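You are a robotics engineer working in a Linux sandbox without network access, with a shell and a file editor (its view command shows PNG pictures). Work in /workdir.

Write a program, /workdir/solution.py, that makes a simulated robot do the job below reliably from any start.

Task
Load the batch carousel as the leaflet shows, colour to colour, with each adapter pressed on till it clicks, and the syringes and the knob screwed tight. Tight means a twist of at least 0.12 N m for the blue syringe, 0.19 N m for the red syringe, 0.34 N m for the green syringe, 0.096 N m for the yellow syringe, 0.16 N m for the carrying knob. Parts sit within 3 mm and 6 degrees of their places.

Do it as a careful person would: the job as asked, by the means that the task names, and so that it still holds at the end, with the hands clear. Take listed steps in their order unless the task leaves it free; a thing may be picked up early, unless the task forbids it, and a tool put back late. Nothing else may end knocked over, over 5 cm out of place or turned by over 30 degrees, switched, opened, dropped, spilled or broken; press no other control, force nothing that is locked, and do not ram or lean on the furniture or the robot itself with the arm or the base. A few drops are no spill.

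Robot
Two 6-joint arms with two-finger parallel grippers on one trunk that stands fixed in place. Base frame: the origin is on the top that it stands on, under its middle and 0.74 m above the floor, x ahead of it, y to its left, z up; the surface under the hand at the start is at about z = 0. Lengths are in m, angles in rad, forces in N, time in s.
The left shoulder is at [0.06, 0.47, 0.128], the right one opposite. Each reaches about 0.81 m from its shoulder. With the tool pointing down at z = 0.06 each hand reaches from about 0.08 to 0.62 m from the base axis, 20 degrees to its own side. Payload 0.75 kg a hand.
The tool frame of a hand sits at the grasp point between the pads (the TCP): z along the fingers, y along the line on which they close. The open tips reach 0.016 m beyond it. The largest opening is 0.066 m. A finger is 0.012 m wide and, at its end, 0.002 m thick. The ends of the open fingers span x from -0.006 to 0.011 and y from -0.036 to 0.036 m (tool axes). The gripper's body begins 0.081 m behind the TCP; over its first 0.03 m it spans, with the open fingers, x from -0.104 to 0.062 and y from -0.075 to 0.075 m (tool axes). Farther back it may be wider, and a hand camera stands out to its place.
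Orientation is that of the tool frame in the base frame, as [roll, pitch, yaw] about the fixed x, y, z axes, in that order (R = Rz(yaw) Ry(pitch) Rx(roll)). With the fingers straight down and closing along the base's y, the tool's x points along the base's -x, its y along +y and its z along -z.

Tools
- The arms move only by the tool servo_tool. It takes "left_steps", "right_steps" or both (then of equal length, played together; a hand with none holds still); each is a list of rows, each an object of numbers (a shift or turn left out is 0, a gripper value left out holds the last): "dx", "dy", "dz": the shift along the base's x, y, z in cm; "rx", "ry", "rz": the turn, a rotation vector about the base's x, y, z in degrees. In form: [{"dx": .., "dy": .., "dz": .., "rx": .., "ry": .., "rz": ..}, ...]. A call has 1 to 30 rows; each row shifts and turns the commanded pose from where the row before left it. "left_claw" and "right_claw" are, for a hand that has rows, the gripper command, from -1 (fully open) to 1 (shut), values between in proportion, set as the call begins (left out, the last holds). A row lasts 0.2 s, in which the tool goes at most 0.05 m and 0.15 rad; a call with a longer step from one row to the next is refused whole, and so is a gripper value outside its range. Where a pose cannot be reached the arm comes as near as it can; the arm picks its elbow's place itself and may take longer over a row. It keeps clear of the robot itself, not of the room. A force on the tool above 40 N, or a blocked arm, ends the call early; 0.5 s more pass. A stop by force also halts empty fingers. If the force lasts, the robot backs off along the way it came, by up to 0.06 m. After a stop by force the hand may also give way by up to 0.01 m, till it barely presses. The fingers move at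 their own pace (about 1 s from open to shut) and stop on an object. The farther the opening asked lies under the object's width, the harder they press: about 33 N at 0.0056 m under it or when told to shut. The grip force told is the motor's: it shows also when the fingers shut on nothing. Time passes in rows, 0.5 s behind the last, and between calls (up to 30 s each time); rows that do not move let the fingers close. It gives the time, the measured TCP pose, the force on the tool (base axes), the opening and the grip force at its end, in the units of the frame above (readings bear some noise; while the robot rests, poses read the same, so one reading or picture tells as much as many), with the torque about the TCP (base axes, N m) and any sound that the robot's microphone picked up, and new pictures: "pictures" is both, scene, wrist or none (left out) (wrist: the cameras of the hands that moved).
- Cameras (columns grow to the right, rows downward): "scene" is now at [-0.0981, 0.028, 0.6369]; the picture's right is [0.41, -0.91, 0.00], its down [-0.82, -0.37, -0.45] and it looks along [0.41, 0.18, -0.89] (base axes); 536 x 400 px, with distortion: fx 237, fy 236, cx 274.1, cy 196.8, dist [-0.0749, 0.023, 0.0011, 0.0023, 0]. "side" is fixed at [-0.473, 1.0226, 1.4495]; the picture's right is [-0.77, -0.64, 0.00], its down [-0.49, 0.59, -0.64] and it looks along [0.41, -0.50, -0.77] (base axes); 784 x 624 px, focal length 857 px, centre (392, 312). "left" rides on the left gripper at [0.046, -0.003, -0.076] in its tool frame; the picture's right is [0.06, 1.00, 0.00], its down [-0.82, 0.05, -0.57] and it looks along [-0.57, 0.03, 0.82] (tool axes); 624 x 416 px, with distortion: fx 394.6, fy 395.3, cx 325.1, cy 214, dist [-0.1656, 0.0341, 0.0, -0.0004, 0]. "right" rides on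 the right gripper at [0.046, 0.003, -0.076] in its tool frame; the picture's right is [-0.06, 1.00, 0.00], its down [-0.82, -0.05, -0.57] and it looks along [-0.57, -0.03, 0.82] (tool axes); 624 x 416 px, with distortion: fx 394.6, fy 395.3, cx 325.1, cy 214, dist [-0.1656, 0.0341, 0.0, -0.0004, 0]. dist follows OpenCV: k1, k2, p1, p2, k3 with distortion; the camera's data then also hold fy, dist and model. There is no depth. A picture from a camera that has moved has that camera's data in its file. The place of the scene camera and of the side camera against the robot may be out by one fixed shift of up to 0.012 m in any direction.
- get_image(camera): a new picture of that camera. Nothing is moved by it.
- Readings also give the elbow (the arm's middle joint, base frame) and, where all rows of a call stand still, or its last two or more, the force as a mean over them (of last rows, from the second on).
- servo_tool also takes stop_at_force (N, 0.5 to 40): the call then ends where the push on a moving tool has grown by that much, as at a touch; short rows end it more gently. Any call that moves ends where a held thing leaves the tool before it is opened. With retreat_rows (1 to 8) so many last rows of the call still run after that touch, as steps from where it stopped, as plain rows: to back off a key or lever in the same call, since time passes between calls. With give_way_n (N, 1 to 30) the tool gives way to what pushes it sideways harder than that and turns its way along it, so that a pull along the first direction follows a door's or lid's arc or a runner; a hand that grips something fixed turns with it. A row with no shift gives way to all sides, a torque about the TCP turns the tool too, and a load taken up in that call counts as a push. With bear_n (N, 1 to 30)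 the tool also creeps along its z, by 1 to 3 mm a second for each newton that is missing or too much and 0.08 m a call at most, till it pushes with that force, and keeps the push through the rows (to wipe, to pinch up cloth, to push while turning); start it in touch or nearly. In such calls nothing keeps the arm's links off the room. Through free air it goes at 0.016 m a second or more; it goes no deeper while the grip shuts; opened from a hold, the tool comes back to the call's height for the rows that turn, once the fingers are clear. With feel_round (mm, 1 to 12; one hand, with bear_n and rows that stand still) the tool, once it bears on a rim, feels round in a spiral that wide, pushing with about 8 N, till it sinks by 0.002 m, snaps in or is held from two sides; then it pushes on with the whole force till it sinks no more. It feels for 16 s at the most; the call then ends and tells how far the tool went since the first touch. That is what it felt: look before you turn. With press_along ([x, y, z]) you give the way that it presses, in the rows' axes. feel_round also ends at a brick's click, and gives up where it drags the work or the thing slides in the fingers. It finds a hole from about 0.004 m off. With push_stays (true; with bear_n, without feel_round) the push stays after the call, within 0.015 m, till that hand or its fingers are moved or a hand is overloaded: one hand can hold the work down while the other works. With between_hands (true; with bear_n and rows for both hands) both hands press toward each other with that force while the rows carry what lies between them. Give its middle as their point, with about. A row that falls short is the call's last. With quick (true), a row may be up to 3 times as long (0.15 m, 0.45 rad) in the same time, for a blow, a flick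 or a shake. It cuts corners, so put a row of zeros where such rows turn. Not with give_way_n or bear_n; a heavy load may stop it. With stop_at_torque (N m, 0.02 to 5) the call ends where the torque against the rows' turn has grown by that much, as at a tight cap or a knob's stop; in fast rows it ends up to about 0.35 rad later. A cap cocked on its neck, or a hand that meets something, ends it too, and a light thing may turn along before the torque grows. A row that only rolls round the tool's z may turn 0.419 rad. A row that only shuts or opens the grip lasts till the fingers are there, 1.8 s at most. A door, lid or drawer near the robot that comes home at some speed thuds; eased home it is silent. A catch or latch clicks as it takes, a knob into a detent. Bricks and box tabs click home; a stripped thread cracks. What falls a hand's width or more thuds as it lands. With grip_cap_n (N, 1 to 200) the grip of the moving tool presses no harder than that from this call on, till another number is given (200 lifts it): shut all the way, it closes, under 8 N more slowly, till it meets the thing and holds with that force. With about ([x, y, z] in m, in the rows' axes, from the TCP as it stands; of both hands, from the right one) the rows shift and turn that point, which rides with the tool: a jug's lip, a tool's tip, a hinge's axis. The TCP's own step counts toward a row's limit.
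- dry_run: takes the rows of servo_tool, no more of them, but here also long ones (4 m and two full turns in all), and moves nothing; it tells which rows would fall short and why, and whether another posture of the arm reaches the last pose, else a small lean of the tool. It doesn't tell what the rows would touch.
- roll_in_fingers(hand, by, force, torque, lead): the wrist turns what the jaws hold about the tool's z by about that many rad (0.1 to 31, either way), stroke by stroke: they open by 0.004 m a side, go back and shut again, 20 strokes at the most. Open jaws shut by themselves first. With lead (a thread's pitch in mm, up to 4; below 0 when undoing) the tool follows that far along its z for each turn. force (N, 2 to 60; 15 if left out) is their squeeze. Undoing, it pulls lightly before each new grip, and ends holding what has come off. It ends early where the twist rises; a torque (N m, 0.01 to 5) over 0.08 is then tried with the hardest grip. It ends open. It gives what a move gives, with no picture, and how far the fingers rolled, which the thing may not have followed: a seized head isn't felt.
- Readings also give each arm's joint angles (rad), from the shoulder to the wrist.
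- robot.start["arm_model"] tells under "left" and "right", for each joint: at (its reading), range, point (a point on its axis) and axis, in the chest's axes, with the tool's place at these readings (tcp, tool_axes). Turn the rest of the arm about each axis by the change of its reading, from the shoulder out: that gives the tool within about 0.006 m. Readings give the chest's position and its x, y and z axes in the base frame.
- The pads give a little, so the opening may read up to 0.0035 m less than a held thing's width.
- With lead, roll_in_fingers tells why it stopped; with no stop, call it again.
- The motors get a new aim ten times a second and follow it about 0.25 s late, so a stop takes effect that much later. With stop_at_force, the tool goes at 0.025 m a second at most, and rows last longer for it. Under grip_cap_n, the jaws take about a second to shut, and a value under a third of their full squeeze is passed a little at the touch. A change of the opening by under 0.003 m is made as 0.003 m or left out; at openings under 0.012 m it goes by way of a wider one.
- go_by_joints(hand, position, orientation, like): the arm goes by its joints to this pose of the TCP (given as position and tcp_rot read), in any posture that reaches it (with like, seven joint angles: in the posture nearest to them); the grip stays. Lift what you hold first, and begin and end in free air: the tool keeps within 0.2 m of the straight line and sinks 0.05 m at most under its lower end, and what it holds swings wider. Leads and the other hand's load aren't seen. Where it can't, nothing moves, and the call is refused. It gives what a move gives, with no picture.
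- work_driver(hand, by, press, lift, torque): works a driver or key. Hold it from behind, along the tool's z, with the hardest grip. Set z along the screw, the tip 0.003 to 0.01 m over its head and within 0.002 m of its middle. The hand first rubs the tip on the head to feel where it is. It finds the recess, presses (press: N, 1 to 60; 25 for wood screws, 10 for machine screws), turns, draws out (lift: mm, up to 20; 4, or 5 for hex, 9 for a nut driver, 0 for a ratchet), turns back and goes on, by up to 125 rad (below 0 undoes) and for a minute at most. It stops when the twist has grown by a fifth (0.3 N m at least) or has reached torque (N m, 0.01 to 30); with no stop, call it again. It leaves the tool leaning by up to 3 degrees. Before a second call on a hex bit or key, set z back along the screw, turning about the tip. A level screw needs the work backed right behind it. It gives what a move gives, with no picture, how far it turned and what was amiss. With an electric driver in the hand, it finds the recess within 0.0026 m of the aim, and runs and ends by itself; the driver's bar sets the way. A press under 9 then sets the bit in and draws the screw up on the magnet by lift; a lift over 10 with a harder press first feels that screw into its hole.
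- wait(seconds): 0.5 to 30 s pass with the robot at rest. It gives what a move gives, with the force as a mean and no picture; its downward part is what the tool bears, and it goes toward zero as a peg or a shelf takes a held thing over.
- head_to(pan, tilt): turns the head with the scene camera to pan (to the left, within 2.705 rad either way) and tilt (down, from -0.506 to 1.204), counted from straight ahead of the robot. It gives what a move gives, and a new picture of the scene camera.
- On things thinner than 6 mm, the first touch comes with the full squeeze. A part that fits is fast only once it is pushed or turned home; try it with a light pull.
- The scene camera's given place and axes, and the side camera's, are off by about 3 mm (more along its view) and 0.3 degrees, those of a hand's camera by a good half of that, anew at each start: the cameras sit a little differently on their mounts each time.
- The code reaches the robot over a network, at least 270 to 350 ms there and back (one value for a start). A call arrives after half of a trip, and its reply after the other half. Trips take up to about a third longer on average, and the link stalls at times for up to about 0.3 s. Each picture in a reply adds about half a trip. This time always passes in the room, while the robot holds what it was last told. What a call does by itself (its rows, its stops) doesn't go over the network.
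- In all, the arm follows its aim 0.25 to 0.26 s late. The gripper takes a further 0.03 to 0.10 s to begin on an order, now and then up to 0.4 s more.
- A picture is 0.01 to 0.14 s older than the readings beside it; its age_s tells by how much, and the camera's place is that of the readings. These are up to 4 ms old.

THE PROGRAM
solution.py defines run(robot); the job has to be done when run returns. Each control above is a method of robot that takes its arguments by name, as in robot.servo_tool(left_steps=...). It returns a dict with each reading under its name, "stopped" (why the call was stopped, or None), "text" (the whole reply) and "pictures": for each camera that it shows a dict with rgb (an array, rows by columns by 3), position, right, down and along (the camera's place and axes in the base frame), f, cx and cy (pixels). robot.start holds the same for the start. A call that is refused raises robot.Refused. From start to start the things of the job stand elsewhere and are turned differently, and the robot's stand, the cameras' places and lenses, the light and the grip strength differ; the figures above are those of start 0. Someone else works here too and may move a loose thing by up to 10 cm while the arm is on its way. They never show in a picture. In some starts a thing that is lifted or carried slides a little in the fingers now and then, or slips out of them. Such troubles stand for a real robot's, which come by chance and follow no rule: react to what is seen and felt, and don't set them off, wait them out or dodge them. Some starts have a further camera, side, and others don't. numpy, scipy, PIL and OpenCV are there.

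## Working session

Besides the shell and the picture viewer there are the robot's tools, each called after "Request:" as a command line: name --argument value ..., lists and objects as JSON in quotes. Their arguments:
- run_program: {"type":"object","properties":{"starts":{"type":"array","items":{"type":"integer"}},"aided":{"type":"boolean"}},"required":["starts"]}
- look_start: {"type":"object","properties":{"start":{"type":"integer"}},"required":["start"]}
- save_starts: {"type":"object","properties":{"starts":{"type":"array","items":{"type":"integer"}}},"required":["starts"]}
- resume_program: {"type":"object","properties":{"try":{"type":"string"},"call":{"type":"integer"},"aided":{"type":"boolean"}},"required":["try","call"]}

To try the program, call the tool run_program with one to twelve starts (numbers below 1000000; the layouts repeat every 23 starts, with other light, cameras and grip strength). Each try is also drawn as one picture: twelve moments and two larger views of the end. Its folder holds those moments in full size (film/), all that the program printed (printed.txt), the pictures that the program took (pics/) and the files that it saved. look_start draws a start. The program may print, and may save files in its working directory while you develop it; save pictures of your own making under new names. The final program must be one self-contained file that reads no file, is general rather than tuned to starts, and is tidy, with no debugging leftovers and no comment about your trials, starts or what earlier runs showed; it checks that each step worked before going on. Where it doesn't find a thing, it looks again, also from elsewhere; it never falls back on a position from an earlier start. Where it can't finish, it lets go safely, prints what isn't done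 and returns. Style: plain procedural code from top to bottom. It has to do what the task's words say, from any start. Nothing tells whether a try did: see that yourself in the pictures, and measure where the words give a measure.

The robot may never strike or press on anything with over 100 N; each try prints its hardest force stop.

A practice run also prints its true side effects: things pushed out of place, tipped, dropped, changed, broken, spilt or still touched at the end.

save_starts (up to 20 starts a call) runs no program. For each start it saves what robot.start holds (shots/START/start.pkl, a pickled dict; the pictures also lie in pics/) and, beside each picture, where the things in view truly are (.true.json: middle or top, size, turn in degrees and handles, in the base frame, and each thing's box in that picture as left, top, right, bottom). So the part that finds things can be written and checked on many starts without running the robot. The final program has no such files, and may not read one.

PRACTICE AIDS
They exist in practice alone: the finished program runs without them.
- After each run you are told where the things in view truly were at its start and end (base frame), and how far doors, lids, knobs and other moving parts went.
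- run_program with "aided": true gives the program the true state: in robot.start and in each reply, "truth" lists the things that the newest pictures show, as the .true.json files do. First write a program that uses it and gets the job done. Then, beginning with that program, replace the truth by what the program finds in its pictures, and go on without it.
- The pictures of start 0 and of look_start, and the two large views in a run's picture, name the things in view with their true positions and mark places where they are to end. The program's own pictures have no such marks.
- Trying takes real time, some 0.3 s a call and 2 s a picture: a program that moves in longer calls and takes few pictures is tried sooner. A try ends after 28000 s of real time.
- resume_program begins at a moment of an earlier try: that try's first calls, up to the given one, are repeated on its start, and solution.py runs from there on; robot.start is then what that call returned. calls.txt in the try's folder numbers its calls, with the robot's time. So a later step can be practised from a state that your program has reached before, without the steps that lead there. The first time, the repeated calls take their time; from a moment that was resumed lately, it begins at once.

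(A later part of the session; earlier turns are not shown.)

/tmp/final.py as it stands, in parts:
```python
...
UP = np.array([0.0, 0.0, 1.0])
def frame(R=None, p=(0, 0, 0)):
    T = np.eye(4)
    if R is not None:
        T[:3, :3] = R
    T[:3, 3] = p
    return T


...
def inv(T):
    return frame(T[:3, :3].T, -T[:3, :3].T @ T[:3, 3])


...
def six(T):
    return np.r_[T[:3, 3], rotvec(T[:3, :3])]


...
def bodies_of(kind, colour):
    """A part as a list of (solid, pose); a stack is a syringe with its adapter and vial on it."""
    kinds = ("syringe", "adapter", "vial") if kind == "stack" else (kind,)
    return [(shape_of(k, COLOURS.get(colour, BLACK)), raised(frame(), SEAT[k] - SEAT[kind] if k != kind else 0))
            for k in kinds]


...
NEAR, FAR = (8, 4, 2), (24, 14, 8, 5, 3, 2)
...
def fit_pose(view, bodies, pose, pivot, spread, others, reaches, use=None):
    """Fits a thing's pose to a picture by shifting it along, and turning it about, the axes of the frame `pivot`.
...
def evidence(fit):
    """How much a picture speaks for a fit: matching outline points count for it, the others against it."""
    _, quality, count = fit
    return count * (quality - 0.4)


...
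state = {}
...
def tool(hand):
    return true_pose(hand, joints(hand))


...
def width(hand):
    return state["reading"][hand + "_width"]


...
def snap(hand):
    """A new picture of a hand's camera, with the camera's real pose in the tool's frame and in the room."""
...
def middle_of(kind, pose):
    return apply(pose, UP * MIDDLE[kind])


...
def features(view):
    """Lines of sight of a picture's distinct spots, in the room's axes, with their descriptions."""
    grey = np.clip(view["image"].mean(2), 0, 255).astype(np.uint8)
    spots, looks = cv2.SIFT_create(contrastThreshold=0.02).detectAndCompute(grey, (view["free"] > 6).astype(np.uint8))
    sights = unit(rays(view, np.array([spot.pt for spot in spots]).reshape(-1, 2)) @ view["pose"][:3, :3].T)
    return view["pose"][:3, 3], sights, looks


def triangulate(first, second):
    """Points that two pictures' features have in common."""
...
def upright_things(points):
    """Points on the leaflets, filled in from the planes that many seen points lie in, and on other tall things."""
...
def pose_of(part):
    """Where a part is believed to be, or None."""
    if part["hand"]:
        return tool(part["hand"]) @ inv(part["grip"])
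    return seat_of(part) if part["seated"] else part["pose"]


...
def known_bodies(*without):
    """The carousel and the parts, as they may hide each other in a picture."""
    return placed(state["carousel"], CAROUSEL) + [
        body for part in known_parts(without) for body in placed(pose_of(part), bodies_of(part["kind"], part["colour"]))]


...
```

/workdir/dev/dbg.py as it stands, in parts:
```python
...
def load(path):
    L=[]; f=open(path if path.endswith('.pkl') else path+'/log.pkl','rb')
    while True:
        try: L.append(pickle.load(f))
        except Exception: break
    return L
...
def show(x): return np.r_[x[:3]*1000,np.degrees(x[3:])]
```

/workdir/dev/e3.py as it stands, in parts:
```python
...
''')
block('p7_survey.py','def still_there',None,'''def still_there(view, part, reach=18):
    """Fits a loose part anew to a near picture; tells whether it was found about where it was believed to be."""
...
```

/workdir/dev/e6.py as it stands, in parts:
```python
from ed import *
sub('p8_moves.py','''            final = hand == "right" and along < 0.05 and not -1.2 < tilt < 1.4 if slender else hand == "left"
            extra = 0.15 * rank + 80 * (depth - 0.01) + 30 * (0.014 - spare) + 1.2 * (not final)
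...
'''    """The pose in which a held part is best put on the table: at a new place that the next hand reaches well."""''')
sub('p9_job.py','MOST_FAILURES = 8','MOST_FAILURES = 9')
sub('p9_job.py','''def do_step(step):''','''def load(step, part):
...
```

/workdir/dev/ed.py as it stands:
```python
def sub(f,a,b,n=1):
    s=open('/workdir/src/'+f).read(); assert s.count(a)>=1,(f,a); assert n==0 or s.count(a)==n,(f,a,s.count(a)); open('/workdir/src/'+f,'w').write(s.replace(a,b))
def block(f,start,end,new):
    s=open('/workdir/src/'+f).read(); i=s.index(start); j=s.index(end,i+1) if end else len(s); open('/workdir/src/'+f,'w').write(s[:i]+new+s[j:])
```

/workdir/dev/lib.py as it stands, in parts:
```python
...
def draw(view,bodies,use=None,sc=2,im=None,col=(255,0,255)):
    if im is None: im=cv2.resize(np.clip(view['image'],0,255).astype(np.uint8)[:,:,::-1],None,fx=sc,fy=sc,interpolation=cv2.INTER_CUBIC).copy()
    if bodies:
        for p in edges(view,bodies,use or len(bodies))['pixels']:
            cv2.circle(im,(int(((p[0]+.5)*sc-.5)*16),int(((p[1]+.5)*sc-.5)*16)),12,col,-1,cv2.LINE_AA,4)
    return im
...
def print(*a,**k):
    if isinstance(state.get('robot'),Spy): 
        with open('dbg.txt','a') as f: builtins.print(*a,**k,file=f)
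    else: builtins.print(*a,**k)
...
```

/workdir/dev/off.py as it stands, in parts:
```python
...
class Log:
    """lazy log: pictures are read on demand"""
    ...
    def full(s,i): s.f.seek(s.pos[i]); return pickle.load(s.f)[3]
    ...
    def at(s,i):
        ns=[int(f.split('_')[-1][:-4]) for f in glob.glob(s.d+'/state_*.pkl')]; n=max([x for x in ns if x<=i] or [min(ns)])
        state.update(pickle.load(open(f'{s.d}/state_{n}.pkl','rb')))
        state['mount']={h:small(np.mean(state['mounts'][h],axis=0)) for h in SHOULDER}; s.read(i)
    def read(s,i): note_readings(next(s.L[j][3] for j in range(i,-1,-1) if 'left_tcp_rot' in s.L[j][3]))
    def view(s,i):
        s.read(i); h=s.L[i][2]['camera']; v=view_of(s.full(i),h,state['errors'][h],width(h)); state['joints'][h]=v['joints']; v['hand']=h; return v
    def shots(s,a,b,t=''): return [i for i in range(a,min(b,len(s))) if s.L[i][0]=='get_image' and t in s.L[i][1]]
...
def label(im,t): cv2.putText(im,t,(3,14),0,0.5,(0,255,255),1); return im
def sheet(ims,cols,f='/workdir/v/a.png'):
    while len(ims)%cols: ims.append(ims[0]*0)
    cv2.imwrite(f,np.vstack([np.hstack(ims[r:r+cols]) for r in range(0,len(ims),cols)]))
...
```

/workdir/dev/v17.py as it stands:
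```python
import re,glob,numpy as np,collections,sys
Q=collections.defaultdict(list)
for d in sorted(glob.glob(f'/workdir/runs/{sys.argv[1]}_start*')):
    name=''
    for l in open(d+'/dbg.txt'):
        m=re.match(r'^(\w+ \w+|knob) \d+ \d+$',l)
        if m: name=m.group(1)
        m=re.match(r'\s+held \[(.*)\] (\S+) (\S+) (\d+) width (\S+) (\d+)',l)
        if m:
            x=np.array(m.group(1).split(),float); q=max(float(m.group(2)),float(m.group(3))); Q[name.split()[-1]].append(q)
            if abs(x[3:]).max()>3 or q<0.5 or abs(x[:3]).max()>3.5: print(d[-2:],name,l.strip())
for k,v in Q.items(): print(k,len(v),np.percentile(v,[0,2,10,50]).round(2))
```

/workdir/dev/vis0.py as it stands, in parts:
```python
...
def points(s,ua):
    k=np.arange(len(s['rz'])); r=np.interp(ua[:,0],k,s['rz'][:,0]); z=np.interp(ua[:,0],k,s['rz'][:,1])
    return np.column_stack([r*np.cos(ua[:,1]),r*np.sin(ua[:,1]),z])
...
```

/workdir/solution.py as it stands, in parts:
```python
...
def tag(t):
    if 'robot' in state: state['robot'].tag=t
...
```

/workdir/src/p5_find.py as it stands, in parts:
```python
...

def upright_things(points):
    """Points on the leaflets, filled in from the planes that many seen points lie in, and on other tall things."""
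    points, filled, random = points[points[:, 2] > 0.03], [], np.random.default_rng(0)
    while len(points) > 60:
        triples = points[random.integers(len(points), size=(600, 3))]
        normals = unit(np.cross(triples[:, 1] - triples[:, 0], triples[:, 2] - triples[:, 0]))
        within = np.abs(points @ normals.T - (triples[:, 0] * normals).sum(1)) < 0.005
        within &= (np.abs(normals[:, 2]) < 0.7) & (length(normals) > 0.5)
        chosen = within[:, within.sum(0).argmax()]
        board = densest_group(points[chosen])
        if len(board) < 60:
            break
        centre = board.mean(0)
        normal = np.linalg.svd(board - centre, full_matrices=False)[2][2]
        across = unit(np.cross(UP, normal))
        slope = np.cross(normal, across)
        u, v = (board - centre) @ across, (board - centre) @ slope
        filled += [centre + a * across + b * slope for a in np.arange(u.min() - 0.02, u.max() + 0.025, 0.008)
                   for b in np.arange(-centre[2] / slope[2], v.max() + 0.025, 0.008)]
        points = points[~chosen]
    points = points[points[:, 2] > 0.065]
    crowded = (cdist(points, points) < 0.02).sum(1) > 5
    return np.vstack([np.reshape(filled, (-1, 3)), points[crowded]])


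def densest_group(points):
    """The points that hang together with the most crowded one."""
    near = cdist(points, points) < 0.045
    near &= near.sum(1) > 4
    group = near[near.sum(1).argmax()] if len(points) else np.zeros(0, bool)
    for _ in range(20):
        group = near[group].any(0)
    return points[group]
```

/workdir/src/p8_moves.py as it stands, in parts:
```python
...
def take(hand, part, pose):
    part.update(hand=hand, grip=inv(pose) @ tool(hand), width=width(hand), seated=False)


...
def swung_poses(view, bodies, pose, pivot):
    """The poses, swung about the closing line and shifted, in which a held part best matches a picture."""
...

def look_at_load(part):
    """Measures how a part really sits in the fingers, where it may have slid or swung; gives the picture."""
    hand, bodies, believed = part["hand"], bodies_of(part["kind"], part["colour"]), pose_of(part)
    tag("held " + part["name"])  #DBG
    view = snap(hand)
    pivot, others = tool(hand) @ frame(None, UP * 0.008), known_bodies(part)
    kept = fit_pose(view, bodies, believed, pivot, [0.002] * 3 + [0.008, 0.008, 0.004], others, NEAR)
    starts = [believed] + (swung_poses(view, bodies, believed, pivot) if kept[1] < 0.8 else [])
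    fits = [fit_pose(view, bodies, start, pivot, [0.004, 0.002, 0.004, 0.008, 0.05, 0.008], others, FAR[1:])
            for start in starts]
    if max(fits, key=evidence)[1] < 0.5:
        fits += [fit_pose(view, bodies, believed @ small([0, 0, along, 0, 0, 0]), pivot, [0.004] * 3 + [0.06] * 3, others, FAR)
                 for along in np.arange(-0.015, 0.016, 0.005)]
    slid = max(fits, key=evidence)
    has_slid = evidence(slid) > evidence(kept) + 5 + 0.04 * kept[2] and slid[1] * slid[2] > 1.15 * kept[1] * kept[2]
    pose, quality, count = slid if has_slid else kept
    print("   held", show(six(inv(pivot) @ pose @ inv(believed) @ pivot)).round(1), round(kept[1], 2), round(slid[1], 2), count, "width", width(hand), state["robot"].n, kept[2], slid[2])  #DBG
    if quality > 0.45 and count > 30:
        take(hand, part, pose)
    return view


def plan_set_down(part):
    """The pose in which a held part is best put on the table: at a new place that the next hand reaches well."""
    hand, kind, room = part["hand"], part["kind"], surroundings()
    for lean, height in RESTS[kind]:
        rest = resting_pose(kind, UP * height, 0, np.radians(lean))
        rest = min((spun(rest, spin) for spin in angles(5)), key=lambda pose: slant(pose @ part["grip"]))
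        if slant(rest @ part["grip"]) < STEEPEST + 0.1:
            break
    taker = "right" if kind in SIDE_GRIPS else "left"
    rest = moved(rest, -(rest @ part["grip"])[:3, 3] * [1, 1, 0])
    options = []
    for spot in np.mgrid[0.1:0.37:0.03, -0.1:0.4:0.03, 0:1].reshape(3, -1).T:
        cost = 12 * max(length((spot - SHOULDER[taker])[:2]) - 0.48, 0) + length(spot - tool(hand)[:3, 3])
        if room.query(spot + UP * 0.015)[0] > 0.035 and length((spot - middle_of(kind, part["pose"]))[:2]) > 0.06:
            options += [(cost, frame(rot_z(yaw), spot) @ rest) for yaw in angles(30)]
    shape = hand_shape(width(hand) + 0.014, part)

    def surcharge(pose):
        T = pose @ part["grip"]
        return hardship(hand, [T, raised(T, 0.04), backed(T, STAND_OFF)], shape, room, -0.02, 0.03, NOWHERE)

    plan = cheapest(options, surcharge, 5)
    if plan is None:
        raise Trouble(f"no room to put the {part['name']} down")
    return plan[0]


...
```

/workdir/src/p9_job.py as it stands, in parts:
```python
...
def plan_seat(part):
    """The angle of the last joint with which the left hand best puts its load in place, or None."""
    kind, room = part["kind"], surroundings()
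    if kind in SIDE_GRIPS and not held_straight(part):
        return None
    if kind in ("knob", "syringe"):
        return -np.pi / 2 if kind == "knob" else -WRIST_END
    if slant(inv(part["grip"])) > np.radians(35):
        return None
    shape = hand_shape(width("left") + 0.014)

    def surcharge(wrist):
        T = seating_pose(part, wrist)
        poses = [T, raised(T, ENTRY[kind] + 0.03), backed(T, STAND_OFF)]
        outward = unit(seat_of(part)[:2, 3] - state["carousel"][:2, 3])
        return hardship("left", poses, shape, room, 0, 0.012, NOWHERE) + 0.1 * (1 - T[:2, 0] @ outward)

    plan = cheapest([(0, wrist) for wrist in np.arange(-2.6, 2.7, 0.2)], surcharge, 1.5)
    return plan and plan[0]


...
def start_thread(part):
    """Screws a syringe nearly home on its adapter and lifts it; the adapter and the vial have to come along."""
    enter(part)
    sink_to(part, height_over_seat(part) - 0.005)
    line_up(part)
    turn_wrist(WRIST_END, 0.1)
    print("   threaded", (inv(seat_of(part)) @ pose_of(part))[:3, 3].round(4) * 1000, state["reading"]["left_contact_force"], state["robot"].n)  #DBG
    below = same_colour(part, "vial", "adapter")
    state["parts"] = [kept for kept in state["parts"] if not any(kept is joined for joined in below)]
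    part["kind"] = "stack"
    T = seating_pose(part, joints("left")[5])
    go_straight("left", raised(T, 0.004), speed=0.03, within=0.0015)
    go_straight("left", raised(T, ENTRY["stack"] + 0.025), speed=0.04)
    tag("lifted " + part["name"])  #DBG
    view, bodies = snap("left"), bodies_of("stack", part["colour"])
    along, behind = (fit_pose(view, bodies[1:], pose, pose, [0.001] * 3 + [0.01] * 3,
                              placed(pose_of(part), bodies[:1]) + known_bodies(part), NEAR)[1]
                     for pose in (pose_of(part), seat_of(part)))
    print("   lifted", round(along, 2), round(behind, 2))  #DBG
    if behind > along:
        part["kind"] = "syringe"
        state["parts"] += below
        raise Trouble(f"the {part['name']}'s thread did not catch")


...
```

View /workdir/v/a.png

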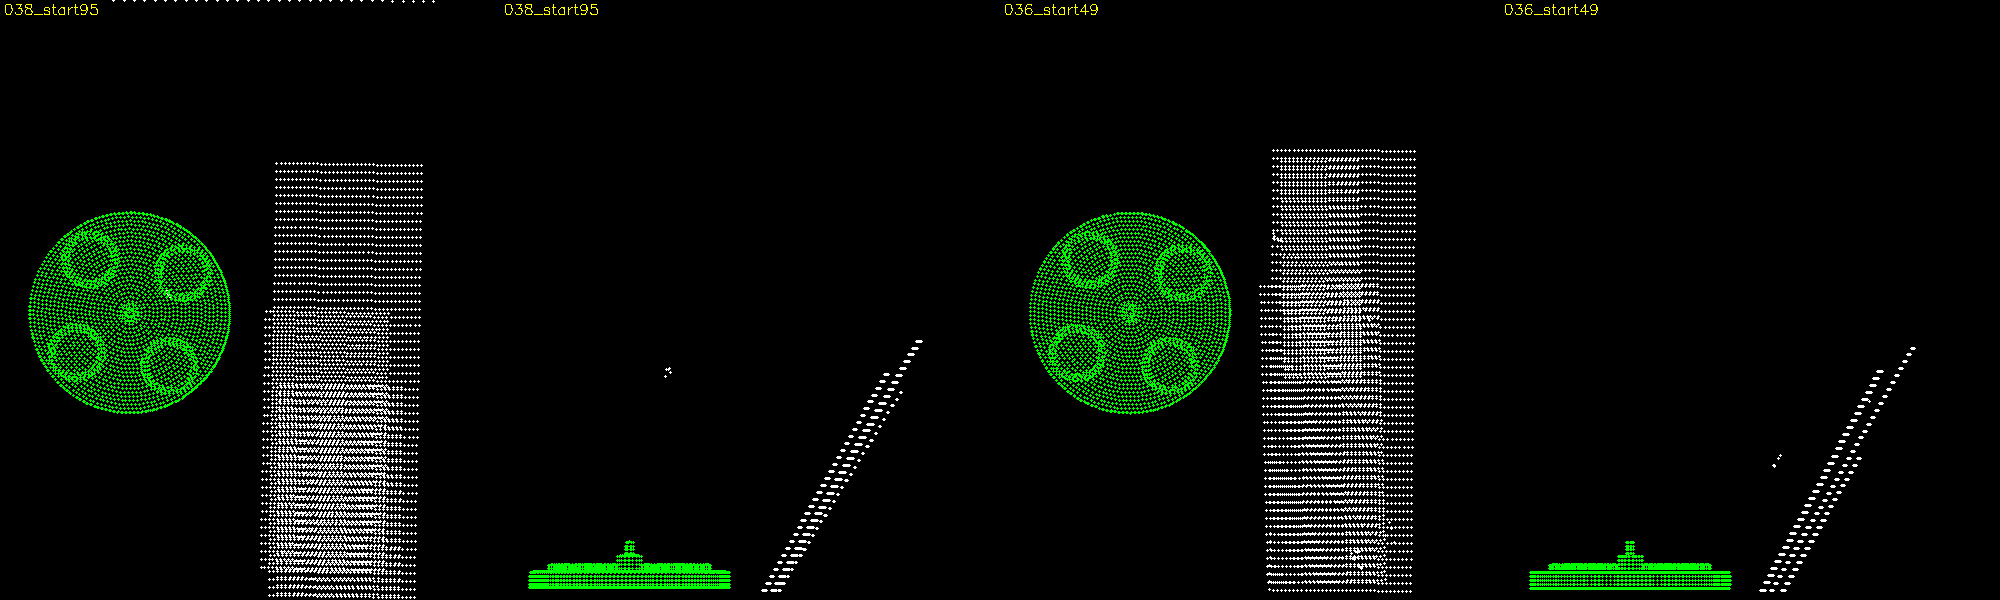

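```bash
cd /workdir/dev; cat > v19.py <<'E'
from off import *
out={}
for d in sorted(glob.glob('/workdir/runs/03[678]_start*')):
    L=Log(d); L.at(70); pts=[]; prev={'left':[],'right':[]}
    for n,i in enumerate(L.shots(15,66,'survey')):
        v=L.view(i); f=features(v)
        for m,b in prev[v['hand']]:
            P=triangulate(b,f); pts.append(np.column_stack([P,np.full(len(P),m),np.full(len(P),n)]))
        prev[v['hand']].append((n,f))
    L.at(60); out[d[-12:].strip('/')]=(np.vstack(pts),state['carousel'],[middle_of(p['kind'],p['pose']) for p in state['parts'] if p['pose'] is not None])
pickle.dump(out,open('/tmp/pts.pkl','wb'))
E
time python3 v19.py
cat > v20.py <<'E'
from off import *
from scipy.sparse.csgraph import connected_components
D=pickle.load(open('/tmp/pts.pkl','rb'))
for d,(P,C,parts) in D.items():
    up=upright_things(P[:,:3]); isp=cKDTree(P[:,:3]).query(up)
    R=P[isp[1][isp[0]<1e-9]]; fill=up[isp[0]>=1e-9]; R=R[cKDTree(fill).query(R[:,:3])[0]>0.015]
    n,lab=connected_components(cdist(R[:,:3],R[:,:3])<0.03); o=[]
    for k in range(n):
        G=R[lab==k]; m=G[:,:3].mean(0)
        if m[0]<0.68 and -0.45<m[1]<0.54: o.append(f"({m[0]*1000:.0f},{m[1]*1000:.0f},{m[2]*1000:.0f}) n{len(G)} e{np.ptp(G[:,:3],axis=0).max()*1000:.0f} v{len(set(G[:,3:].ravel()))}")
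    print(d[-3:],' | '.join(o))
E
python3 v20.py
```

```text
t46 (-11,18,104) n9 e17 v3 | (525,343,141) n7 e15 v3
t47 (581,380,141) n6 e19 v2
t49 (-23,16,94) n3 e6 v3 | (526,352,128) n7 e11 v2 | (608,30,113) n12 e17 v3 | (640,59,164) n5 e20 v2
t51 (643,37,149) n1 e0 v2
t53 (-7,18,108) n8 e18 v3 | (524,304,84) n8 e16 v3
t54 (-24,24,89) n5 e15 v3
t57 (519,342,138) n18 e43 v3
t58 (511,337,134) n23 e47 v3
t60 (-36,13,100) n6 e18 v3 | (476,328,124) n18 e31 v5
t62 (38,24,88) n3 e5 v3 | (527,347,141) n13 e25 v3
t64 (583,135,69) n1 e0 v2 | (579,251,72) n1 e0 v2 | (517,347,125) n15 e20 v2 | (570,-358,85) n17 e43 v2
t65 (-22,15,93) n2 e1 v2
t71 (-8,14,103) n7 e17 v3 | (501,333,123) n14 e27 v3
t73 (-27,15,100) n6 e19 v3 | (14,20,88) n6 e8 v3 | (488,332,127) n40 e72 v7
t75 (-28,14,95) n7 e17 v3
t78 (20,21,89) n7 e8 v3 | (492,335,122) n13 e24 v3 | (412,190,189) n7 e21 v2
t79 
t80 (-7,17,106) n8 e18 v3 | (631,305,234) n8 e27 v2 | (500,342,124) n16 e34 v3
t82 
t84 
t86 (495,341,124) n12 e20 v2
t89 (475,338,126) n19 e40 v4 | (417,189,185) n7 e12 v2 | (533,-364,106) n9 e34 v2
t90 (506,336,133) n22 e49 v6 | (567,84,117) n1 e0 v2
t91 (495,342,125) n10 e19 v3
100 
104 (-20,15,103) n8 e17 v3 | (505,338,131) n9 e40 v3
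105 (-20,18,95) n1 e0 v2
106 (480,326,134) n13 e34 v4
108 (-5,14,106) n7 e16 v3 | (501,194,122) n7 e18 v3 | (466,383,88) n7 e19 v4 | (509,358,131) n12 e43 v3
111 
113 (491,337,125) n14 e20 v3
t92 (413,198,196) n6 e14 v2 | (512,344,134) n20 e47 v3
t93 (574,372,142) n11 e25 v3
t95 (418,296,219) n6 e8 v2
t97 (532,335,115) n6 e14 v2 | (576,-355,80) n6 e16 v2 | (643,34,149) n1 e0 v2
t99 (-7,18,103) n6 e17 v3 | (531,302,107) n7 e17 v3 | (468,7,92) n12 e26 v6
real	2m9.111s
user	1m47.218s
sys	0m12.855s
```

```bash
cd /workdir/dev; python3 - <<'E'
from ed import *
sub('p5_find.py','''def upright_things(points):
    """Points on the leaflets, filled in from the planes that many seen points lie in, and on other tall things."""''','''def leaflets(points):
    """Points on the leaflets, filled in from the planes that many seen points lie in."""''')
sub('p5_find.py','''    points = points[points[:, 2] > 0.065]
    crowded = (cdist(points, points) < 0.02).sum(1) > 5
    return np.vstack([np.reshape(filled, (-1, 3)), points[crowded]])
''','''    return np.reshape(filled, (-1, 3))
''')
sub('p7_survey.py','upright_things(','leaflets(')
E
cat > v21.py <<'E'
from off import *
import lib,inspect
src=open('/workdir/src/p5_find.py').read(); a=src.index('def leaflets'); b=src.index('def densest_group')
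exec(src[a:b].replace("        points = points[~chosen]","        points = points[~chosen]; o.append(f'n{len(board)} x0={(centre[0]-centre[2]*slope[0]/slope[2])*1000:.0f} y{board[:,1].min()*1000:.0f}..{board[:,1].max()*1000:.0f} z{board[:,2].max()*1000:.0f} t{np.degrees(np.arcsin(abs(normal[2]))):.0f}')"))
D=pickle.load(open('/tmp/pts.pkl','rb'))
for d,(P,C,parts) in D.items():
    o=[]; up=leaflets(P[:,:3]); print(d[-3:],' | '.join(o))
E
python3 v21.py; for s in 97 104; do grep -B12 -A14 "did not catch" ../runs/038_start$s/dbg.txt | cut -c1-120; echo; done
```

```text
t46 n1709 x0=483 y-1..399 z239 t30
t47 n794 x0=539 y31..444 z234 t30
t49 n664 x0=522 y19..415 z227 t30 | n67 x0=534 y233..409 z115 t30 | n124 x0=514 y29..376 z200 t28
t51 n844 x0=538 y-14..369 z227 t30
t53 n946 x0=543 y42..451 z233 t30
t54 n607 x0=535 y34..440 z221 t30 | n85 x0=543 y39..231 z187 t30
t57 n1158 x0=491 y-3..394 z234 t30 | n111 x0=478 y30..289 z189 t31
t58 n1499 x0=485 y-8..389 z237 t30
t60 n1391 x0=476 y-25..374 z204 t30 | n60 x0=488 y94..253 z106 t33
t62 n1400 x0=487 y18..422 z233 t30 | n98 x0=479 y46..293 z197 t30
t64 n1039 x0=519 y-0..401 z230 t30
t65 n682 x0=531 y-19..375 z230 t30
t71 n1568 x0=495 y-15..383 z233 t30
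t73 n1561 x0=482 y-22..386 z238 t30 | n183 x0=490 y-22..346 z201 t30
t75 n1413 x0=480 y26..438 z239 t30 | n119 x0=488 y41..314 z207 t29
t78 n1843 x0=481 y-12..390 z240 t30
t79 n524 x0=526 y-22..373 z228 t30 | n68 x0=537 y-12..258 z143 t29
t80 n1243 x0=492 y-2..394 z207 t29 | n145 x0=483 y30..317 z202 t29
t82 n843 x0=532 y-24..373 z232 t30
t84 n901 x0=536 y-16..376 z231 t29 | n68 x0=545 y102..283 z190 t30
t86 n967 x0=488 y-5..391 z233 t30 | n78 x0=480 y26..300 z124 t28
t89 n924 x0=478 y-4..389 z249 t30 | n102 x0=468 y127..366 z98 t30
t90 n1876 x0=481 y-7..388 z238 t30
t91 n1408 x0=488 y-5..392 z206 t30 | n118 x0=479 y26..351 z202 t29
100 n504 x0=537 y39..435 z223 t29 | n63 x0=545 y53..225 z187 t30
104 n1770 x0=482 y-7..397 z241 t30
105 n923 x0=534 y-21..385 z239 t29
106 n1561 x0=477 y-26..379 z235 t29 | n103 x0=483 y21..287 z193 t31
108 n1600 x0=488 y15..414 z237 t30
111 n859 x0=533 y-20..377 z232 t30 | n60 x0=544 y9..271 z108 t29
113 n1631 x0=482 y-8..389 z241 t30
t92 n1312 x0=482 y0..396 z204 t30 | n66 x0=474 y125..290 z123 t29
t93 n865 x0=540 y36..435 z233 t29
t95 n658 x0=523 y13..406 z231 t30 | n65 x0=528 y13..184 z177 t32 | n99 x0=513 y42..258 z194 t30
t97 n1094 x0=538 y-17..392 z227 t30
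t99 n899 x0=543 y44..446 z232 t30
   held [-0.  -0.5 -0.1  0.   0.2  0.1] 0.62 0.62 289 width 0.0155 750 289 290
   air [ 0.2  2.2 -2.4 -0.6 -0.4 -0. ] 0.53 178
   air [-0.4  0.  -0.1 -0.  -0.2  0. ] 0.54 222
   held [-0.5  0.4  0.6  0.3 -0.  -0. ] 0.72 0.72 153 width 0.0154 763 153 152
   detour left 3 0.13 [220.  28.]
   held [ 0.4  0.7  0.1 -0.1 -0.1 -0. ] 0.86 0.86 116 width 0.0154 766 116 116
   carousel [ 0.4 -0.1  0.1] [0.86] 236
   host [ 0.7  0.2 -0.3] 0.95 43
   entered [1.1 1.8 5.4] [2.6, -1.2, 3.3] (0, 0)
   lowered [1.  1.7 5.3] 0.7 [-3.4, 2.3, 3.2] snap 772
   threaded [ 0.4 -2.8  3.1] [-11.5, 8.3, -0.7] 774
   lifted 0.37 0.46
the red syringe's thread did not catch
red syringe 778 1756
   held [ 0.2  0.9 -0.5  0.3  1.7 -0. ] 0.72 0.86 118 width 0.0153 779 114 118
   held [ 0.8  0.6  0.1 -0.   0.1  0. ] 0.79 0.8 121 width 0.0153 782 121 121
   carousel [0.2 0.3 0. ] [0.91] 212
   host [ 0.1 -0.  -0.1] 0.01 67
   errs [4.8 5.6 4.2 3.8 3.2 3.  2.9]
   entered [-1.4 -0.2  4.7] [-0.2, -0.1, 0.1] (0, 0)
   lowered [-0.6  0.5  4. ] 0.8 [-6.3, 3.7, 0.5] snap 791
   threaded [ 0.4 -0.8  3.3] [-5.7, 3.3, 1.3] 793
   lifted 0.95 0.05
   meet [238. -10. 186.] [74. 57.] 0.26 796
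   detour left 3 0.43 [ 21. 185.]
   held [-0.5  0.6  0.2 -0.3  0.5  0. ] 0.87 0.86 301 width 0.0152 802 301 301
   air [ 3.  -0.8  0.   0.  -1.  -0. ] 0.66 378

   air [ 2.   2.9 -3.5 -0.2 -0.3 -0. ] 0.57 180
   air [-0.2 -0.5 -0.5 -0.  -0.2  0. ] 0.58 222
   flange 0.0 0.0254
   flange 52.0 0.0274
   held [ 2.1 -1.3  0.8 -0.1 -1.  -0. ] 0.71 0.72 193 width 0.0168 678 193 193
   held [ 0.8  0.5 -0.3 -0.   0.   0. ] 0.64 0.64 154 width 0.0168 680 154 154
   carousel [-0.3 -0.2  0.1] [0.89] 210
   host [-0.8 -0.2 -0.5] 1.0 29
   entered [-2.  -0.6  5.6] [2.5, -4.8, 9.0] (0, 0)
   lowered [-2.1 -1.2  4.8] 0.9 [3.6, -6.1, 11.4] snap 686
   threaded [1.9 0.6 2.3] [-2.0, 4.6, 2.4] 688
   lifted 0.31 0.43
the red syringe's thread did not catch
red syringe 692 1630
   held [ 1.6  0.4 -2.2  0.2  0.6  0. ] 0.6 0.7 151 width 0.0168 693 151 149
   held [0.  0.9 1.1 0.1 0.5 0. ] 0.57 0.62 159 width 0.0168 696 159 159
   carousel [ 0.2 -0.1  0. ] [0.84] 213
   host [ 0.  -0.1 -0. ] 0.12 41
   errs [1.  1.3 1.5 1.5 1.1 1.  0.5]
   entered [-0.1  0.1  4. ] [0.1, -0.9, 1.1] (0, 0)
   lowered [-1.3 -1.3  3.6] 0.9 [4.1, -6.0, 11.3] snap 705
   threaded [ 1.4 -1.1  3.5] [-1.8, 5.3, 2.7] 707
   lifted 0.68 0.08
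   meet [278.  22. 230.] [86. 52.] 0.26 711
   detour left 3 0.1 [ 19. 156.]
   held [-0.7  0.4  0.9 -1.   0.2  0. ] 0.77 0.78 295 width 0.0168 716 295 295
   air [ 2.8  0.  -3.4 -0.   0.1 -0.1] 0.58 383
```

```bash
cd /workdir/dev; cat ../runs/03[678]_start*/dbg.txt | grep "lifted" | awk '{print $2,$3}' | sort -k2 -n | tail -22 | tr '\n' ';'; echo; cat ../runs/03[678]_start*/dbg.txt | grep "lifted" | awk '{print $2,$3}' | sort -k1 -n | head -22 | tr '\n' ';'; cat > v22.py <<'E'
from off import *
ims=[]
for d,a in (('038_start97',770),('038_start104',686),('037_start71',660)):
    L=Log(d); L.at(a); i=L.shots(a,a+12,'lifted')[0]; j=L.shots(i+1,i+12,'held')[1]; k=L.shots(j,j+30,'lifted')[0]
    for n in (i,j,k): ims.append(label(draw(L.view(n),[],sc=2)[:500,370:900].copy(),f'{d} {n} {L[n][1]}'))
sheet(ims,3)
E
python3 v22.py
```

```text
0.84 0.27;0.92 0.27;0.69 0.28;0.76 0.28;0.83 0.28;0.84 0.28;0.89 0.28;0.94 0.28;0.62 0.29;0.83 0.3;0.95 0.3;0.93 0.31;0.34 0.32;0.78 0.32;0.89 0.33;0.97 0.33;0.56 0.42;0.31 0.43;0.37 0.46;0.01 0.93;0.04 0.96;0.02 0.97;
0.01 0.93;0.02 0.97;0.04 0.96;0.26 0.08;0.26 0.14;0.29 0.04;0.31 0.17;0.31 0.43;0.34 0.32;0.35 0.0;0.36 0.0;0.36 0.11;0.37 0.46;0.45 0.1;0.53 0.03;0.56 0.42;0.59 0.0;0.6 0.21;0.61 0.03;0.61 0.03;0.61 0.03;0.62 0.29;
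```

View /workdir/v/a.png

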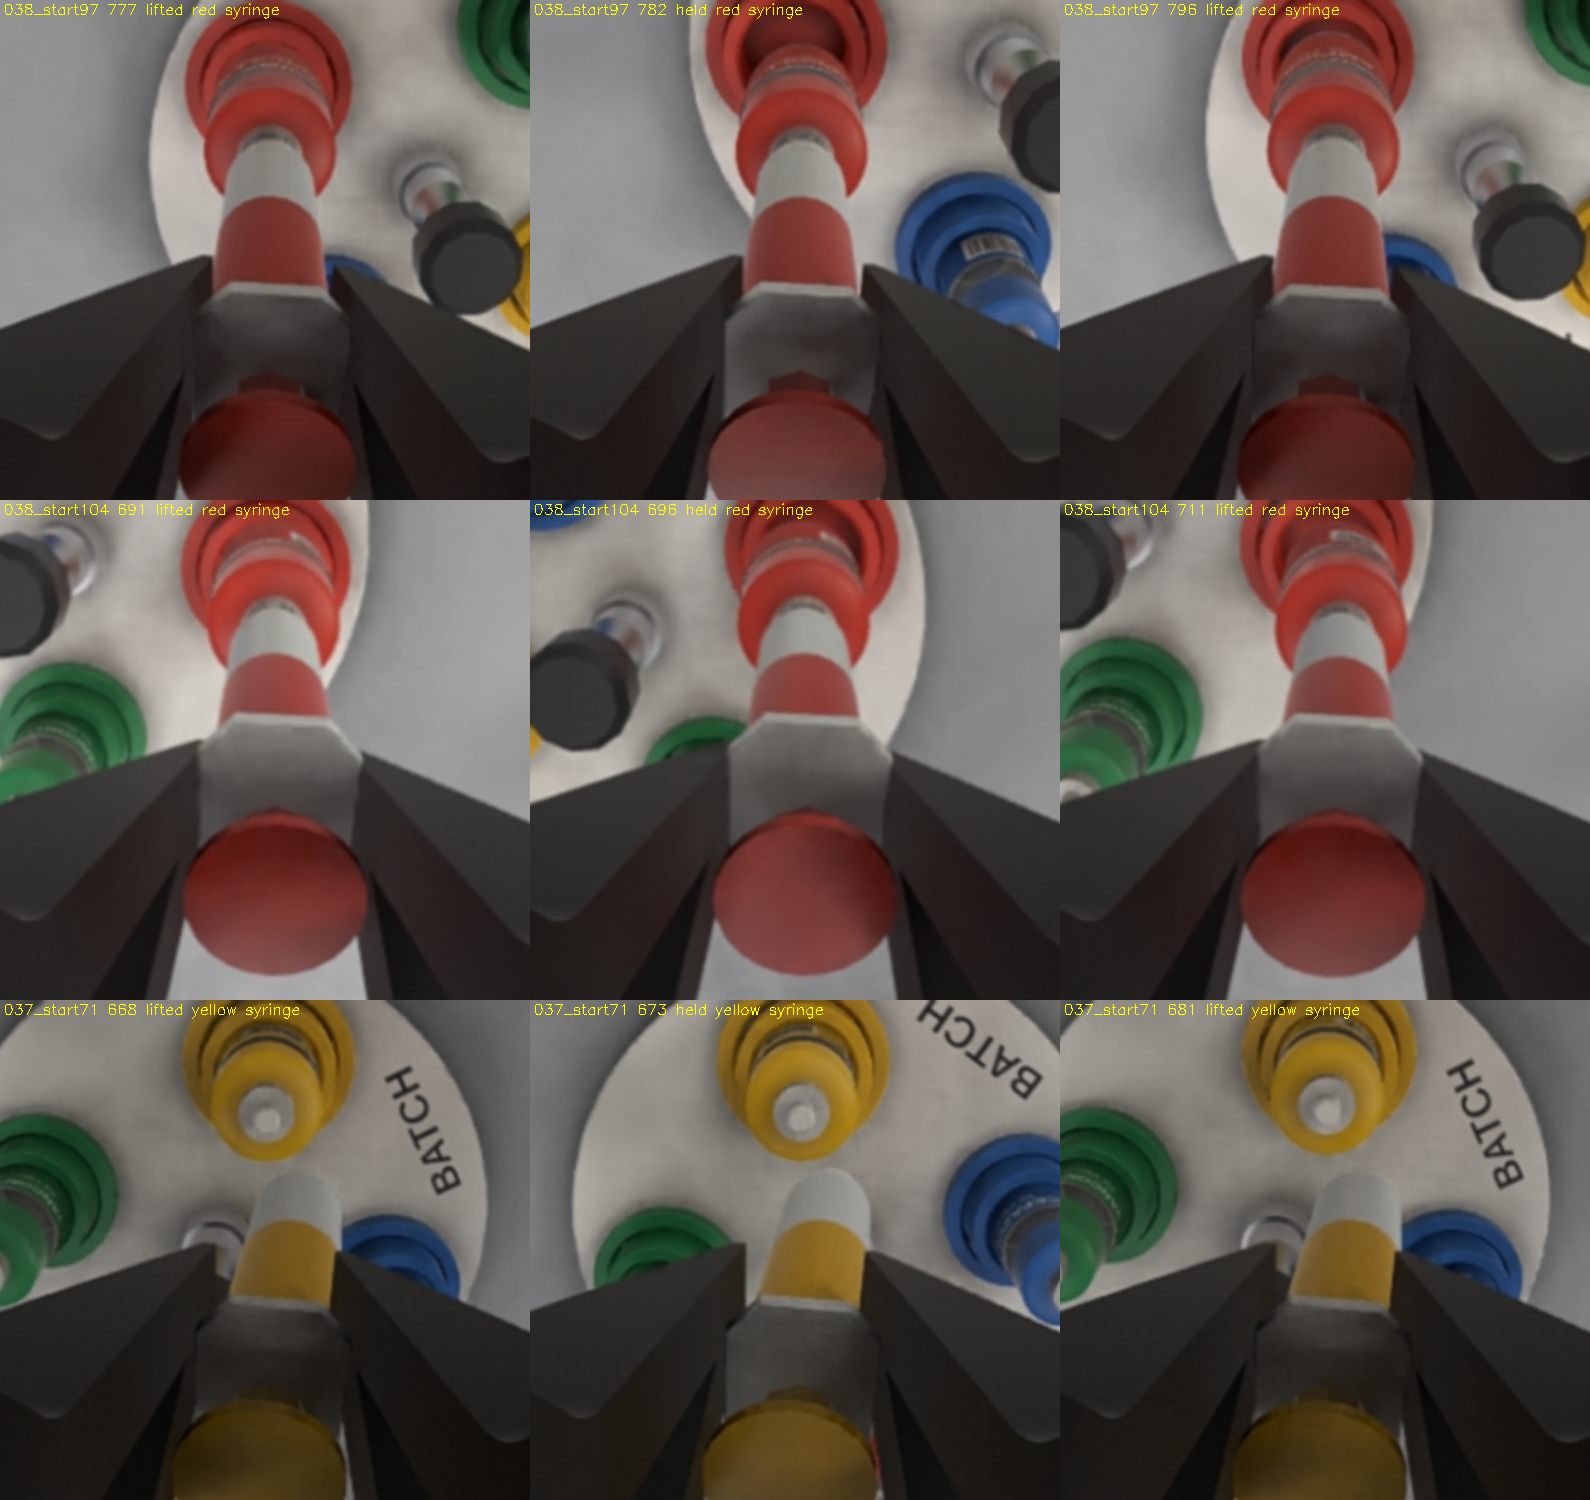

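```bash
cd /workdir/dev; python3 - <<'E'
from ed import *
sub('p9_job.py','    if behind > along:','    if behind > max(along, 0.62):')
sub('p9_job.py','surcharge, 1.5)\n    return plan and plan[0]','surcharge, 1.5 + 0.4 * part["failures"])\n    return plan and plan[0]')
block('p8_moves.py','def look_at_load(part):','def plan_set_down','''def slid_fit(view, bodies, believed, pivot, others):
    """The best fit of a held part that has swung or slid between the fingers."""
    fits = [fit_pose(view, bodies, start, pivot, [0.004, 0.002, 0.004, 0.008, 0.05, 0.008], others, FAR[1:])
            for start in [believed] + swung_poses(view, bodies, believed, pivot)]
    if max(fits, key=evidence)[1] < 0.5:
        fits += [fit_pose(view, bodies, believed @ frame(None, UP * along), pivot, [0.004] * 3 + [0.06] * 3, others, FAR)
                 for along in np.arange(-0.015, 0.016, 0.005)]
    return max(fits, key=evidence)


def look_at_load(part):
    """Measures how a part really sits in the fingers; gives the picture."""
    hand, bodies, believed = part["hand"], bodies_of(part["kind"], part["colour"]), pose_of(part)
    tag("held " + part["name"])  #DBG
    view = snap(hand)
    pivot, others = tool(hand) @ frame(None, UP * 0.008), known_bodies(part)
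    kept = fit_pose(view, bodies, believed, pivot, [0.002] * 3 + [0.008, 0.008, 0.004], others, NEAR)
    slid = slid_fit(view, bodies, believed, pivot, others) if kept[1] < 0.75 else kept
    has_slid = evidence(slid) > evidence(kept) + 5 + 0.04 * kept[2] and slid[1] * slid[2] > 1.15 * kept[1] * kept[2]
    pose, quality, count = slid if has_slid else kept
    print("   held", show(six(inv(pivot) @ pose @ inv(believed) @ pivot)).round(1), round(kept[1], 2), round(slid[1], 2), count, "width", width(hand), state["robot"].n, kept[2], slid[2])  #DBG
    if quality > 0.45 and count > 30:
        take(hand, part, pose)
    return view


''')
E
cat > v23.py <<'E'
import re,glob,sys,numpy as np
for d in sorted(glob.glob(f'/workdir/runs/{sys.argv[1]}_start*')):
    name=''; o=[]; pr=[]; ent=[]
    for l in open(d+'/dbg.txt'):
        m=re.match(r'^(\w+ \w+|knob) \d+ \d+$',l)
        if m: name=m.group(1)
        m=re.match(r'\s+twists \[(.*)\] (.*)',l)
        if m: t=np.array(m.group(1).split(','),float); o.append(f'{name[0]} {t.max():.2f}/{t[-1]:.2f}({len(t)})')
        if 'entered' in l and not l.strip().endswith('(0, 0)'): ent.append(name)
    print(d[-3:],' '.join(o),ent)
E
python3 v23.py 038; python3 v17.py 038
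```

```text
100 k 0.36/0.36(7) g 0.61/0.61(12) r 0.49/0.49(7) y 0.38/0.38(3) b 0.36/0.36(3) []
104 k 0.32/0.32(6) b 0.34/0.34(3) r 0.39/0.39(5) y 0.37/0.37(3) g 0.52/0.44(28) ['knob', 'knob']
105 k 0.34/0.34(7) g 0.57/0.57(8) y 0.29/0.29(3) r 0.37/0.37(4) b 0.41/0.41(4) []
106 k 0.35/0.35(7) g 0.58/0.58(5) y 0.27/0.27(3) r 0.48/0.48(4) b 0.33/0.33(3) []
108 k 0.34/0.34(4) g 0.54/0.54(7) y 0.33/0.33(4) r 0.45/0.45(4) b 0.35/0.35(4) []
111 k 0.34/0.34(10) b 0.51/0.51(4) y 0.35/0.35(3) r 0.45/0.45(7) g 0.62/0.62(7) []
113 k 0.38/0.38(18) g 0.56/0.56(13) y 0.44/0.44(4) r 0.37/0.37(8) b 0.32/0.32(3) []
t92 k 0.33/0.33(6) g 0.65/0.65(25) y 0.38/0.38(4) r 0.46/0.46(8) b 0.31/0.31(3) []
t93 k 0.32/0.32(9) g 0.54/0.54(9) r 0.51/0.51(5) y 0.43/0.43(4) b 0.43/0.43(4) []
t95 k 0.35/0.35(9) []
t97 k 0.33/0.33(10) g 0.56/0.56(14) r 0.41/0.41(9) y 0.34/0.34(4) b 0.39/0.39(3) []
t99 k 0.32/0.32(4) g 0.55/0.55(25) r 0.50/0.50(4) y 0.34/0.34(4) b 0.42/0.42(3) []
04 knob held [-0.1 -0.9  0.3 -0.   4.8 -0.1] 0.51 0.75 195 width 0.0176 82 196 195
06 yellow syringe held [-2.9  0.7  1.7 -0.7  3.8  0. ] 0.73 0.85 183 width 0.0154 762 166 183
06 blue syringe held [-3.3  1.7  1.8  0.5  3.2 -0. ] 0.47 0.77 166 width 0.0154 957 163 166
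08 blue syringe held [-3.9  1.5  0.4  1.   4.1 -0. ] 0.34 0.66 184 width 0.0156 912 167 184
11 green syringe held [ 1.3 -0.7  0.1  1.   3.7 -0. ] 0.11 0.55 175 width 0.0158 928 160 175
11 green syringe held [ 2.8  0.8 -4.2  0.   1.9  0.6] 0.45 0.7 284 width 0.0155 944 267 284
92 blue syringe held [ 0.4  0.3 -0.4  0.5  3.2 -0. ] 0.53 0.69 189 width 0.0158 1009 189 189
93 knob held [-0.3  0.3  0.2  0.1  3.5 -0. ] 0.7 0.89 139 width 0.0278 93 134 139
93 red adapter held [-0.  -5.   0.3  0.3 -0.3 -0. ] 0.08 0.92 207 width 0.0278 470 208 207
95 blue cup held [ 6.8 -0.4 -7.9 -0.   1.4 -0. ] 0.81 0.98 56 width 0.0407 309 42 56
95 blue cup held [-7.1 -0.1  7.7  0.  -1.6 -0. ] 0.39 0.99 68 width 0.0407 312 116 68
95 green cup held [ 0.3  1.1 -0.5 -0.   0.   0. ] 0.42 0.46 128 width 0.0408 337 128 123
knob 66 [0.56 0.6  0.68 0.81]
cup 148 [0.46 0.83 0.94 0.99]
vial 205 [0.71 0.77 0.87 0.98]
adapter 150 [0.71 0.79 0.87 0.95]
syringe 449 [0.52 0.54 0.61 0.74]
```

```bash
cd /workdir; sed -n '4,45p' runs/038_start104/dbg.txt | cut -c1-130; echo; sed -n '4,30p' runs/038_start106/dbg.txt | cut -c1-200; echo; grep -B8 -A16 "has slid" runs/038_start113/dbg.txt | cut -c1-130
```

```text
knob 67 172
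   see knob [-2.4 -1.2  0.8] 15.2 84.0 0.75 243
   pick right cost 0.26 slant 6.0 open 35 69
   see knob [0.1 0.1 0.5] 15.8 83.0 0.72 286
   held [-0.5 -0.2 -0.4  0.   0.1 -0.1] 0.86 0.87 212 width 0.0176 79 212 210
   meet [276.   4. 220.] [84. 52.] 0.24 79
   held [-0.1 -0.9  0.3 -0.   4.8 -0.1] 0.51 0.75 195 width 0.0176 82 196 195
   air [ 0.5  0.2  1.1  0.2 -1.1  0. ] 0.83 115
   air [ 0.1  0.2 -0.5  0.6  0.   0. ] 0.84 158
   held [-0.  -0.1  0.1 -0.4 -0.   0. ] 0.92 0.92 137 width 0.0283 93 137 137
   held [ 0.1 -0.3 -0.2 -0.  -0.3  0. ] 0.8 0.9 113 width 0.0283 95 113 111
   carousel [ 0.2 -0.1  0. ] [0.88] 482
   entered [-1.6 -0.1 12.6] [3.5, -4.0, 8.6] (0, 0)
   held [ 0.5 -0.2 -0.1  0.  -0.2  0. ] 0.79 0.86 112 width 0.0283 101 112 109
   carousel [-0.   0.2 -0. ] [0.88] 484
   entered [-2.6 -0.3 12.6] [0.2, -0.5, 5.7] (1.5, 0)
   held [ 0.4 -0.4 -0.1  0.1 -0.2  0. ] 0.81 0.85 112 width 0.0283 106 112 111
   carousel [-0.1  0.  -0. ] [0.9] 481
   errs [0.9 1.6 1.  3.3 0.7]
   entered [ 0.8 -1.8  8.9] [-2.8, 4.5, 0.1] (-1.5, 0)
   lowered [ 0.5 -0.5  6.5] 0.2 [-4.3, 4.5, 0.1]  113
   carousel [-0.4 -0.2 -0. ] [0.9] 588
   stroke [1.5, 0.3, 3.0] 0.0283
   carousel [ 0.2 -0.3 -0.2] [0.9] 586
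   stroke [-2.6, 2.1, 0.9] 0.0285
   carousel [-0.   0.1  0. ] [0.9] 587
   stroke [-4.3, 5.1, -0.3] 0.0285
   carousel [ 0.3 -0.6 -0.1] [0.91] 582
   stroke [2.8, -4.3, 4.2] 0.0285
   carousel [ 0.5  1.1 -0.6] [0.91] 587
   errs [2.3 1.3 1.3 1.1 1.2 0.7]
   stroke [2.9, -4.8, 6.2] 0.0285
   carousel [-0.4 -0.1 -0. ] [0.92] 584
   stroke [1.8, -0.7, 0.7] 0.0285
   carousel [ 0.3  0.3 -0.2] [0.93] 582
   errs [1.  1.6 1.  1.  1.9 0.6]
   stroke [-1.7, 2.7, 1.4] 0.0285
   bottomed 6 4.0 198
   twists [0.0, 0.03, 0.3, 0.31, 0.3, 0.32] 0.0284 0.0316  213
   carousel [-0.  -0.1 -0.1] [0.98] 584
   seated knob [ 0.  -0.  -1.6  0.   0.  -0. ] 1.0 1.0 53 0.0
blue cup 218 623

knob 67 177
   see knob [-0.2  2.8  0.4] 14.9 84.0 0.87 184
   pick right cost 1.78 slant 36.0 open 25 69
   see knob [ 1.2 -0.5  0.7] 15.6 84.0 0.83 270
the right arm was stopped: stopped in row 7 (right hand): the held thing left the tool; the commanded pose is now the measured one
knob 78 201
   carousel [0. 0. 0.] [0.0, 0.0] 0
   seated knob [0. 0. 0. 0. 0. 0.] 0.0 0.0 0 0.0
   carousel [0. 0. 0.] [0.0, 0.0] 0
   seated knob [0. 0. 0. 0. 0. 0.] 0.0 0.0 0 0.0
   detour right 3 0.1 [45. 47.]
   carousel [0. 0. 0.] [0.0, 0.0] 0
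   seated knob [0. 0. 0. 0. 0. 0.] 0.0 0.0 0 0.0
   detour left 3 0.14 [26. 44.]
   carousel [0. 0. 0.] [0.0, 0.0] 0
   seated knob [0. 0. 0. 0. 0. 0.] 0.0 0.0 0 0.0
   detour left 3 0.12 [44. 30.]
   carousel [-0.6 -0.3 -0.1] [0.91] 619
   seated knob [ 1.   3.3  2.1 -4.4  4.1  0. ] 0.06 0.18 60 0.0
   carousel [0.4 0.3 0.1] [0.91] 435
   seated knob [ 0.1 -0.9 -0.   0.1  0.  -0. ] 0.04 0.01 69 0.0
   carousel [ 0.  0. -0.] [0.0, 0.0] 0
   seated knob [ 0.  0.  0. -0. -0. -0.] 0.0 0.0 0 0.0
   carousel [ 0.2 -0.2 -0. ] [0.88] 508
   seated knob [-1.5 -0.5 -0.4  0.1 -0.5  0. ] 0.2 0.14 50 0.0
   carousel [-0.2 -0.   0. ] [0.95] 130
   seated knob [ 0.  0.  0. -0.  0. -0.] 0.0 0.0 0 0.0

   meet [263. -24. 227.] [145.  45.] 0.29 897
   held [-0.2  0.  -0.1 -0.   0.2 -0. ] 0.57 0.58 282 width 0.0154 900 282 282
   air [ 2.8  2.6 -3.2 -0.3 -2.5  0. ] 0.48 142
   air [ 0.2 -0.2 -0.   0.4 -0.7 -0. ] 0.39 218
   held [ 2.8  1.6 -2.3  0.6  0.4  0. ] 0.62 0.68 164 width 0.0156 911 164 167
   detour left 3 0.16 [224.  28.]
   held [-1.7 -0.6  1.9  0.1  1.9 -0. ] 0.65 0.79 147 width 0.0154 914 148 147
   carousel [0.2 0.1 0.1] [1.0] 109
the blue syringe has slid in the fingers
blue syringe 915 2050
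   held [-0.1 -0.7 -0.  -0.1  0.1  0. ] 0.79 0.79 146 width 0.0154 916 146 146
   meet [223. -88. 212.] [71. 56.] 0.26 916
   detour left 3 0.31 [ 30. 193.]
   held [-0.7 -1.1  0.4 -0.1  0.1  0. ] 0.73 0.73 165 width 0.0154 921 165 164
   air [ 0.1  0.1  0.7 -0.  -0.2 -0.4] 0.6 254
   air [ 0.2 -0.1 -1.1  0.  -0.   0. ] 0.54 315
   held [ 0.1 -0.2 -0.3 -0.   0.5  0.1] 0.68 0.7 290 width 0.0154 932 290 290
   meet [223. -88. 212.] [71. 56.] 0.26 932
   held [ 0.2  0.5 -0.1 -0.   0.3 -0. ] 0.66 0.67 287 width 0.0154 936 287 284
   air [ 0.6 -1.3 -2.9 -0.1 -0.1 -0. ] 0.49 152
   air [ 0.1 -0.1  0.3 -0.7 -0.2 -0. ] 0.41 215
   held [ 0.2 -0.2  0.8  0.6 -0.  -0. ] 0.67 0.68 159 width 0.0158 948 159 160
   detour left 3 0.3 [209.  28.]
   held [ 0.3 -0.6 -0.6 -0.2 -0.   0. ] 0.75 0.76 143 width 0.0158 951 143 144
   carousel [0.1 0.2 0. ] [1.0] 114
```

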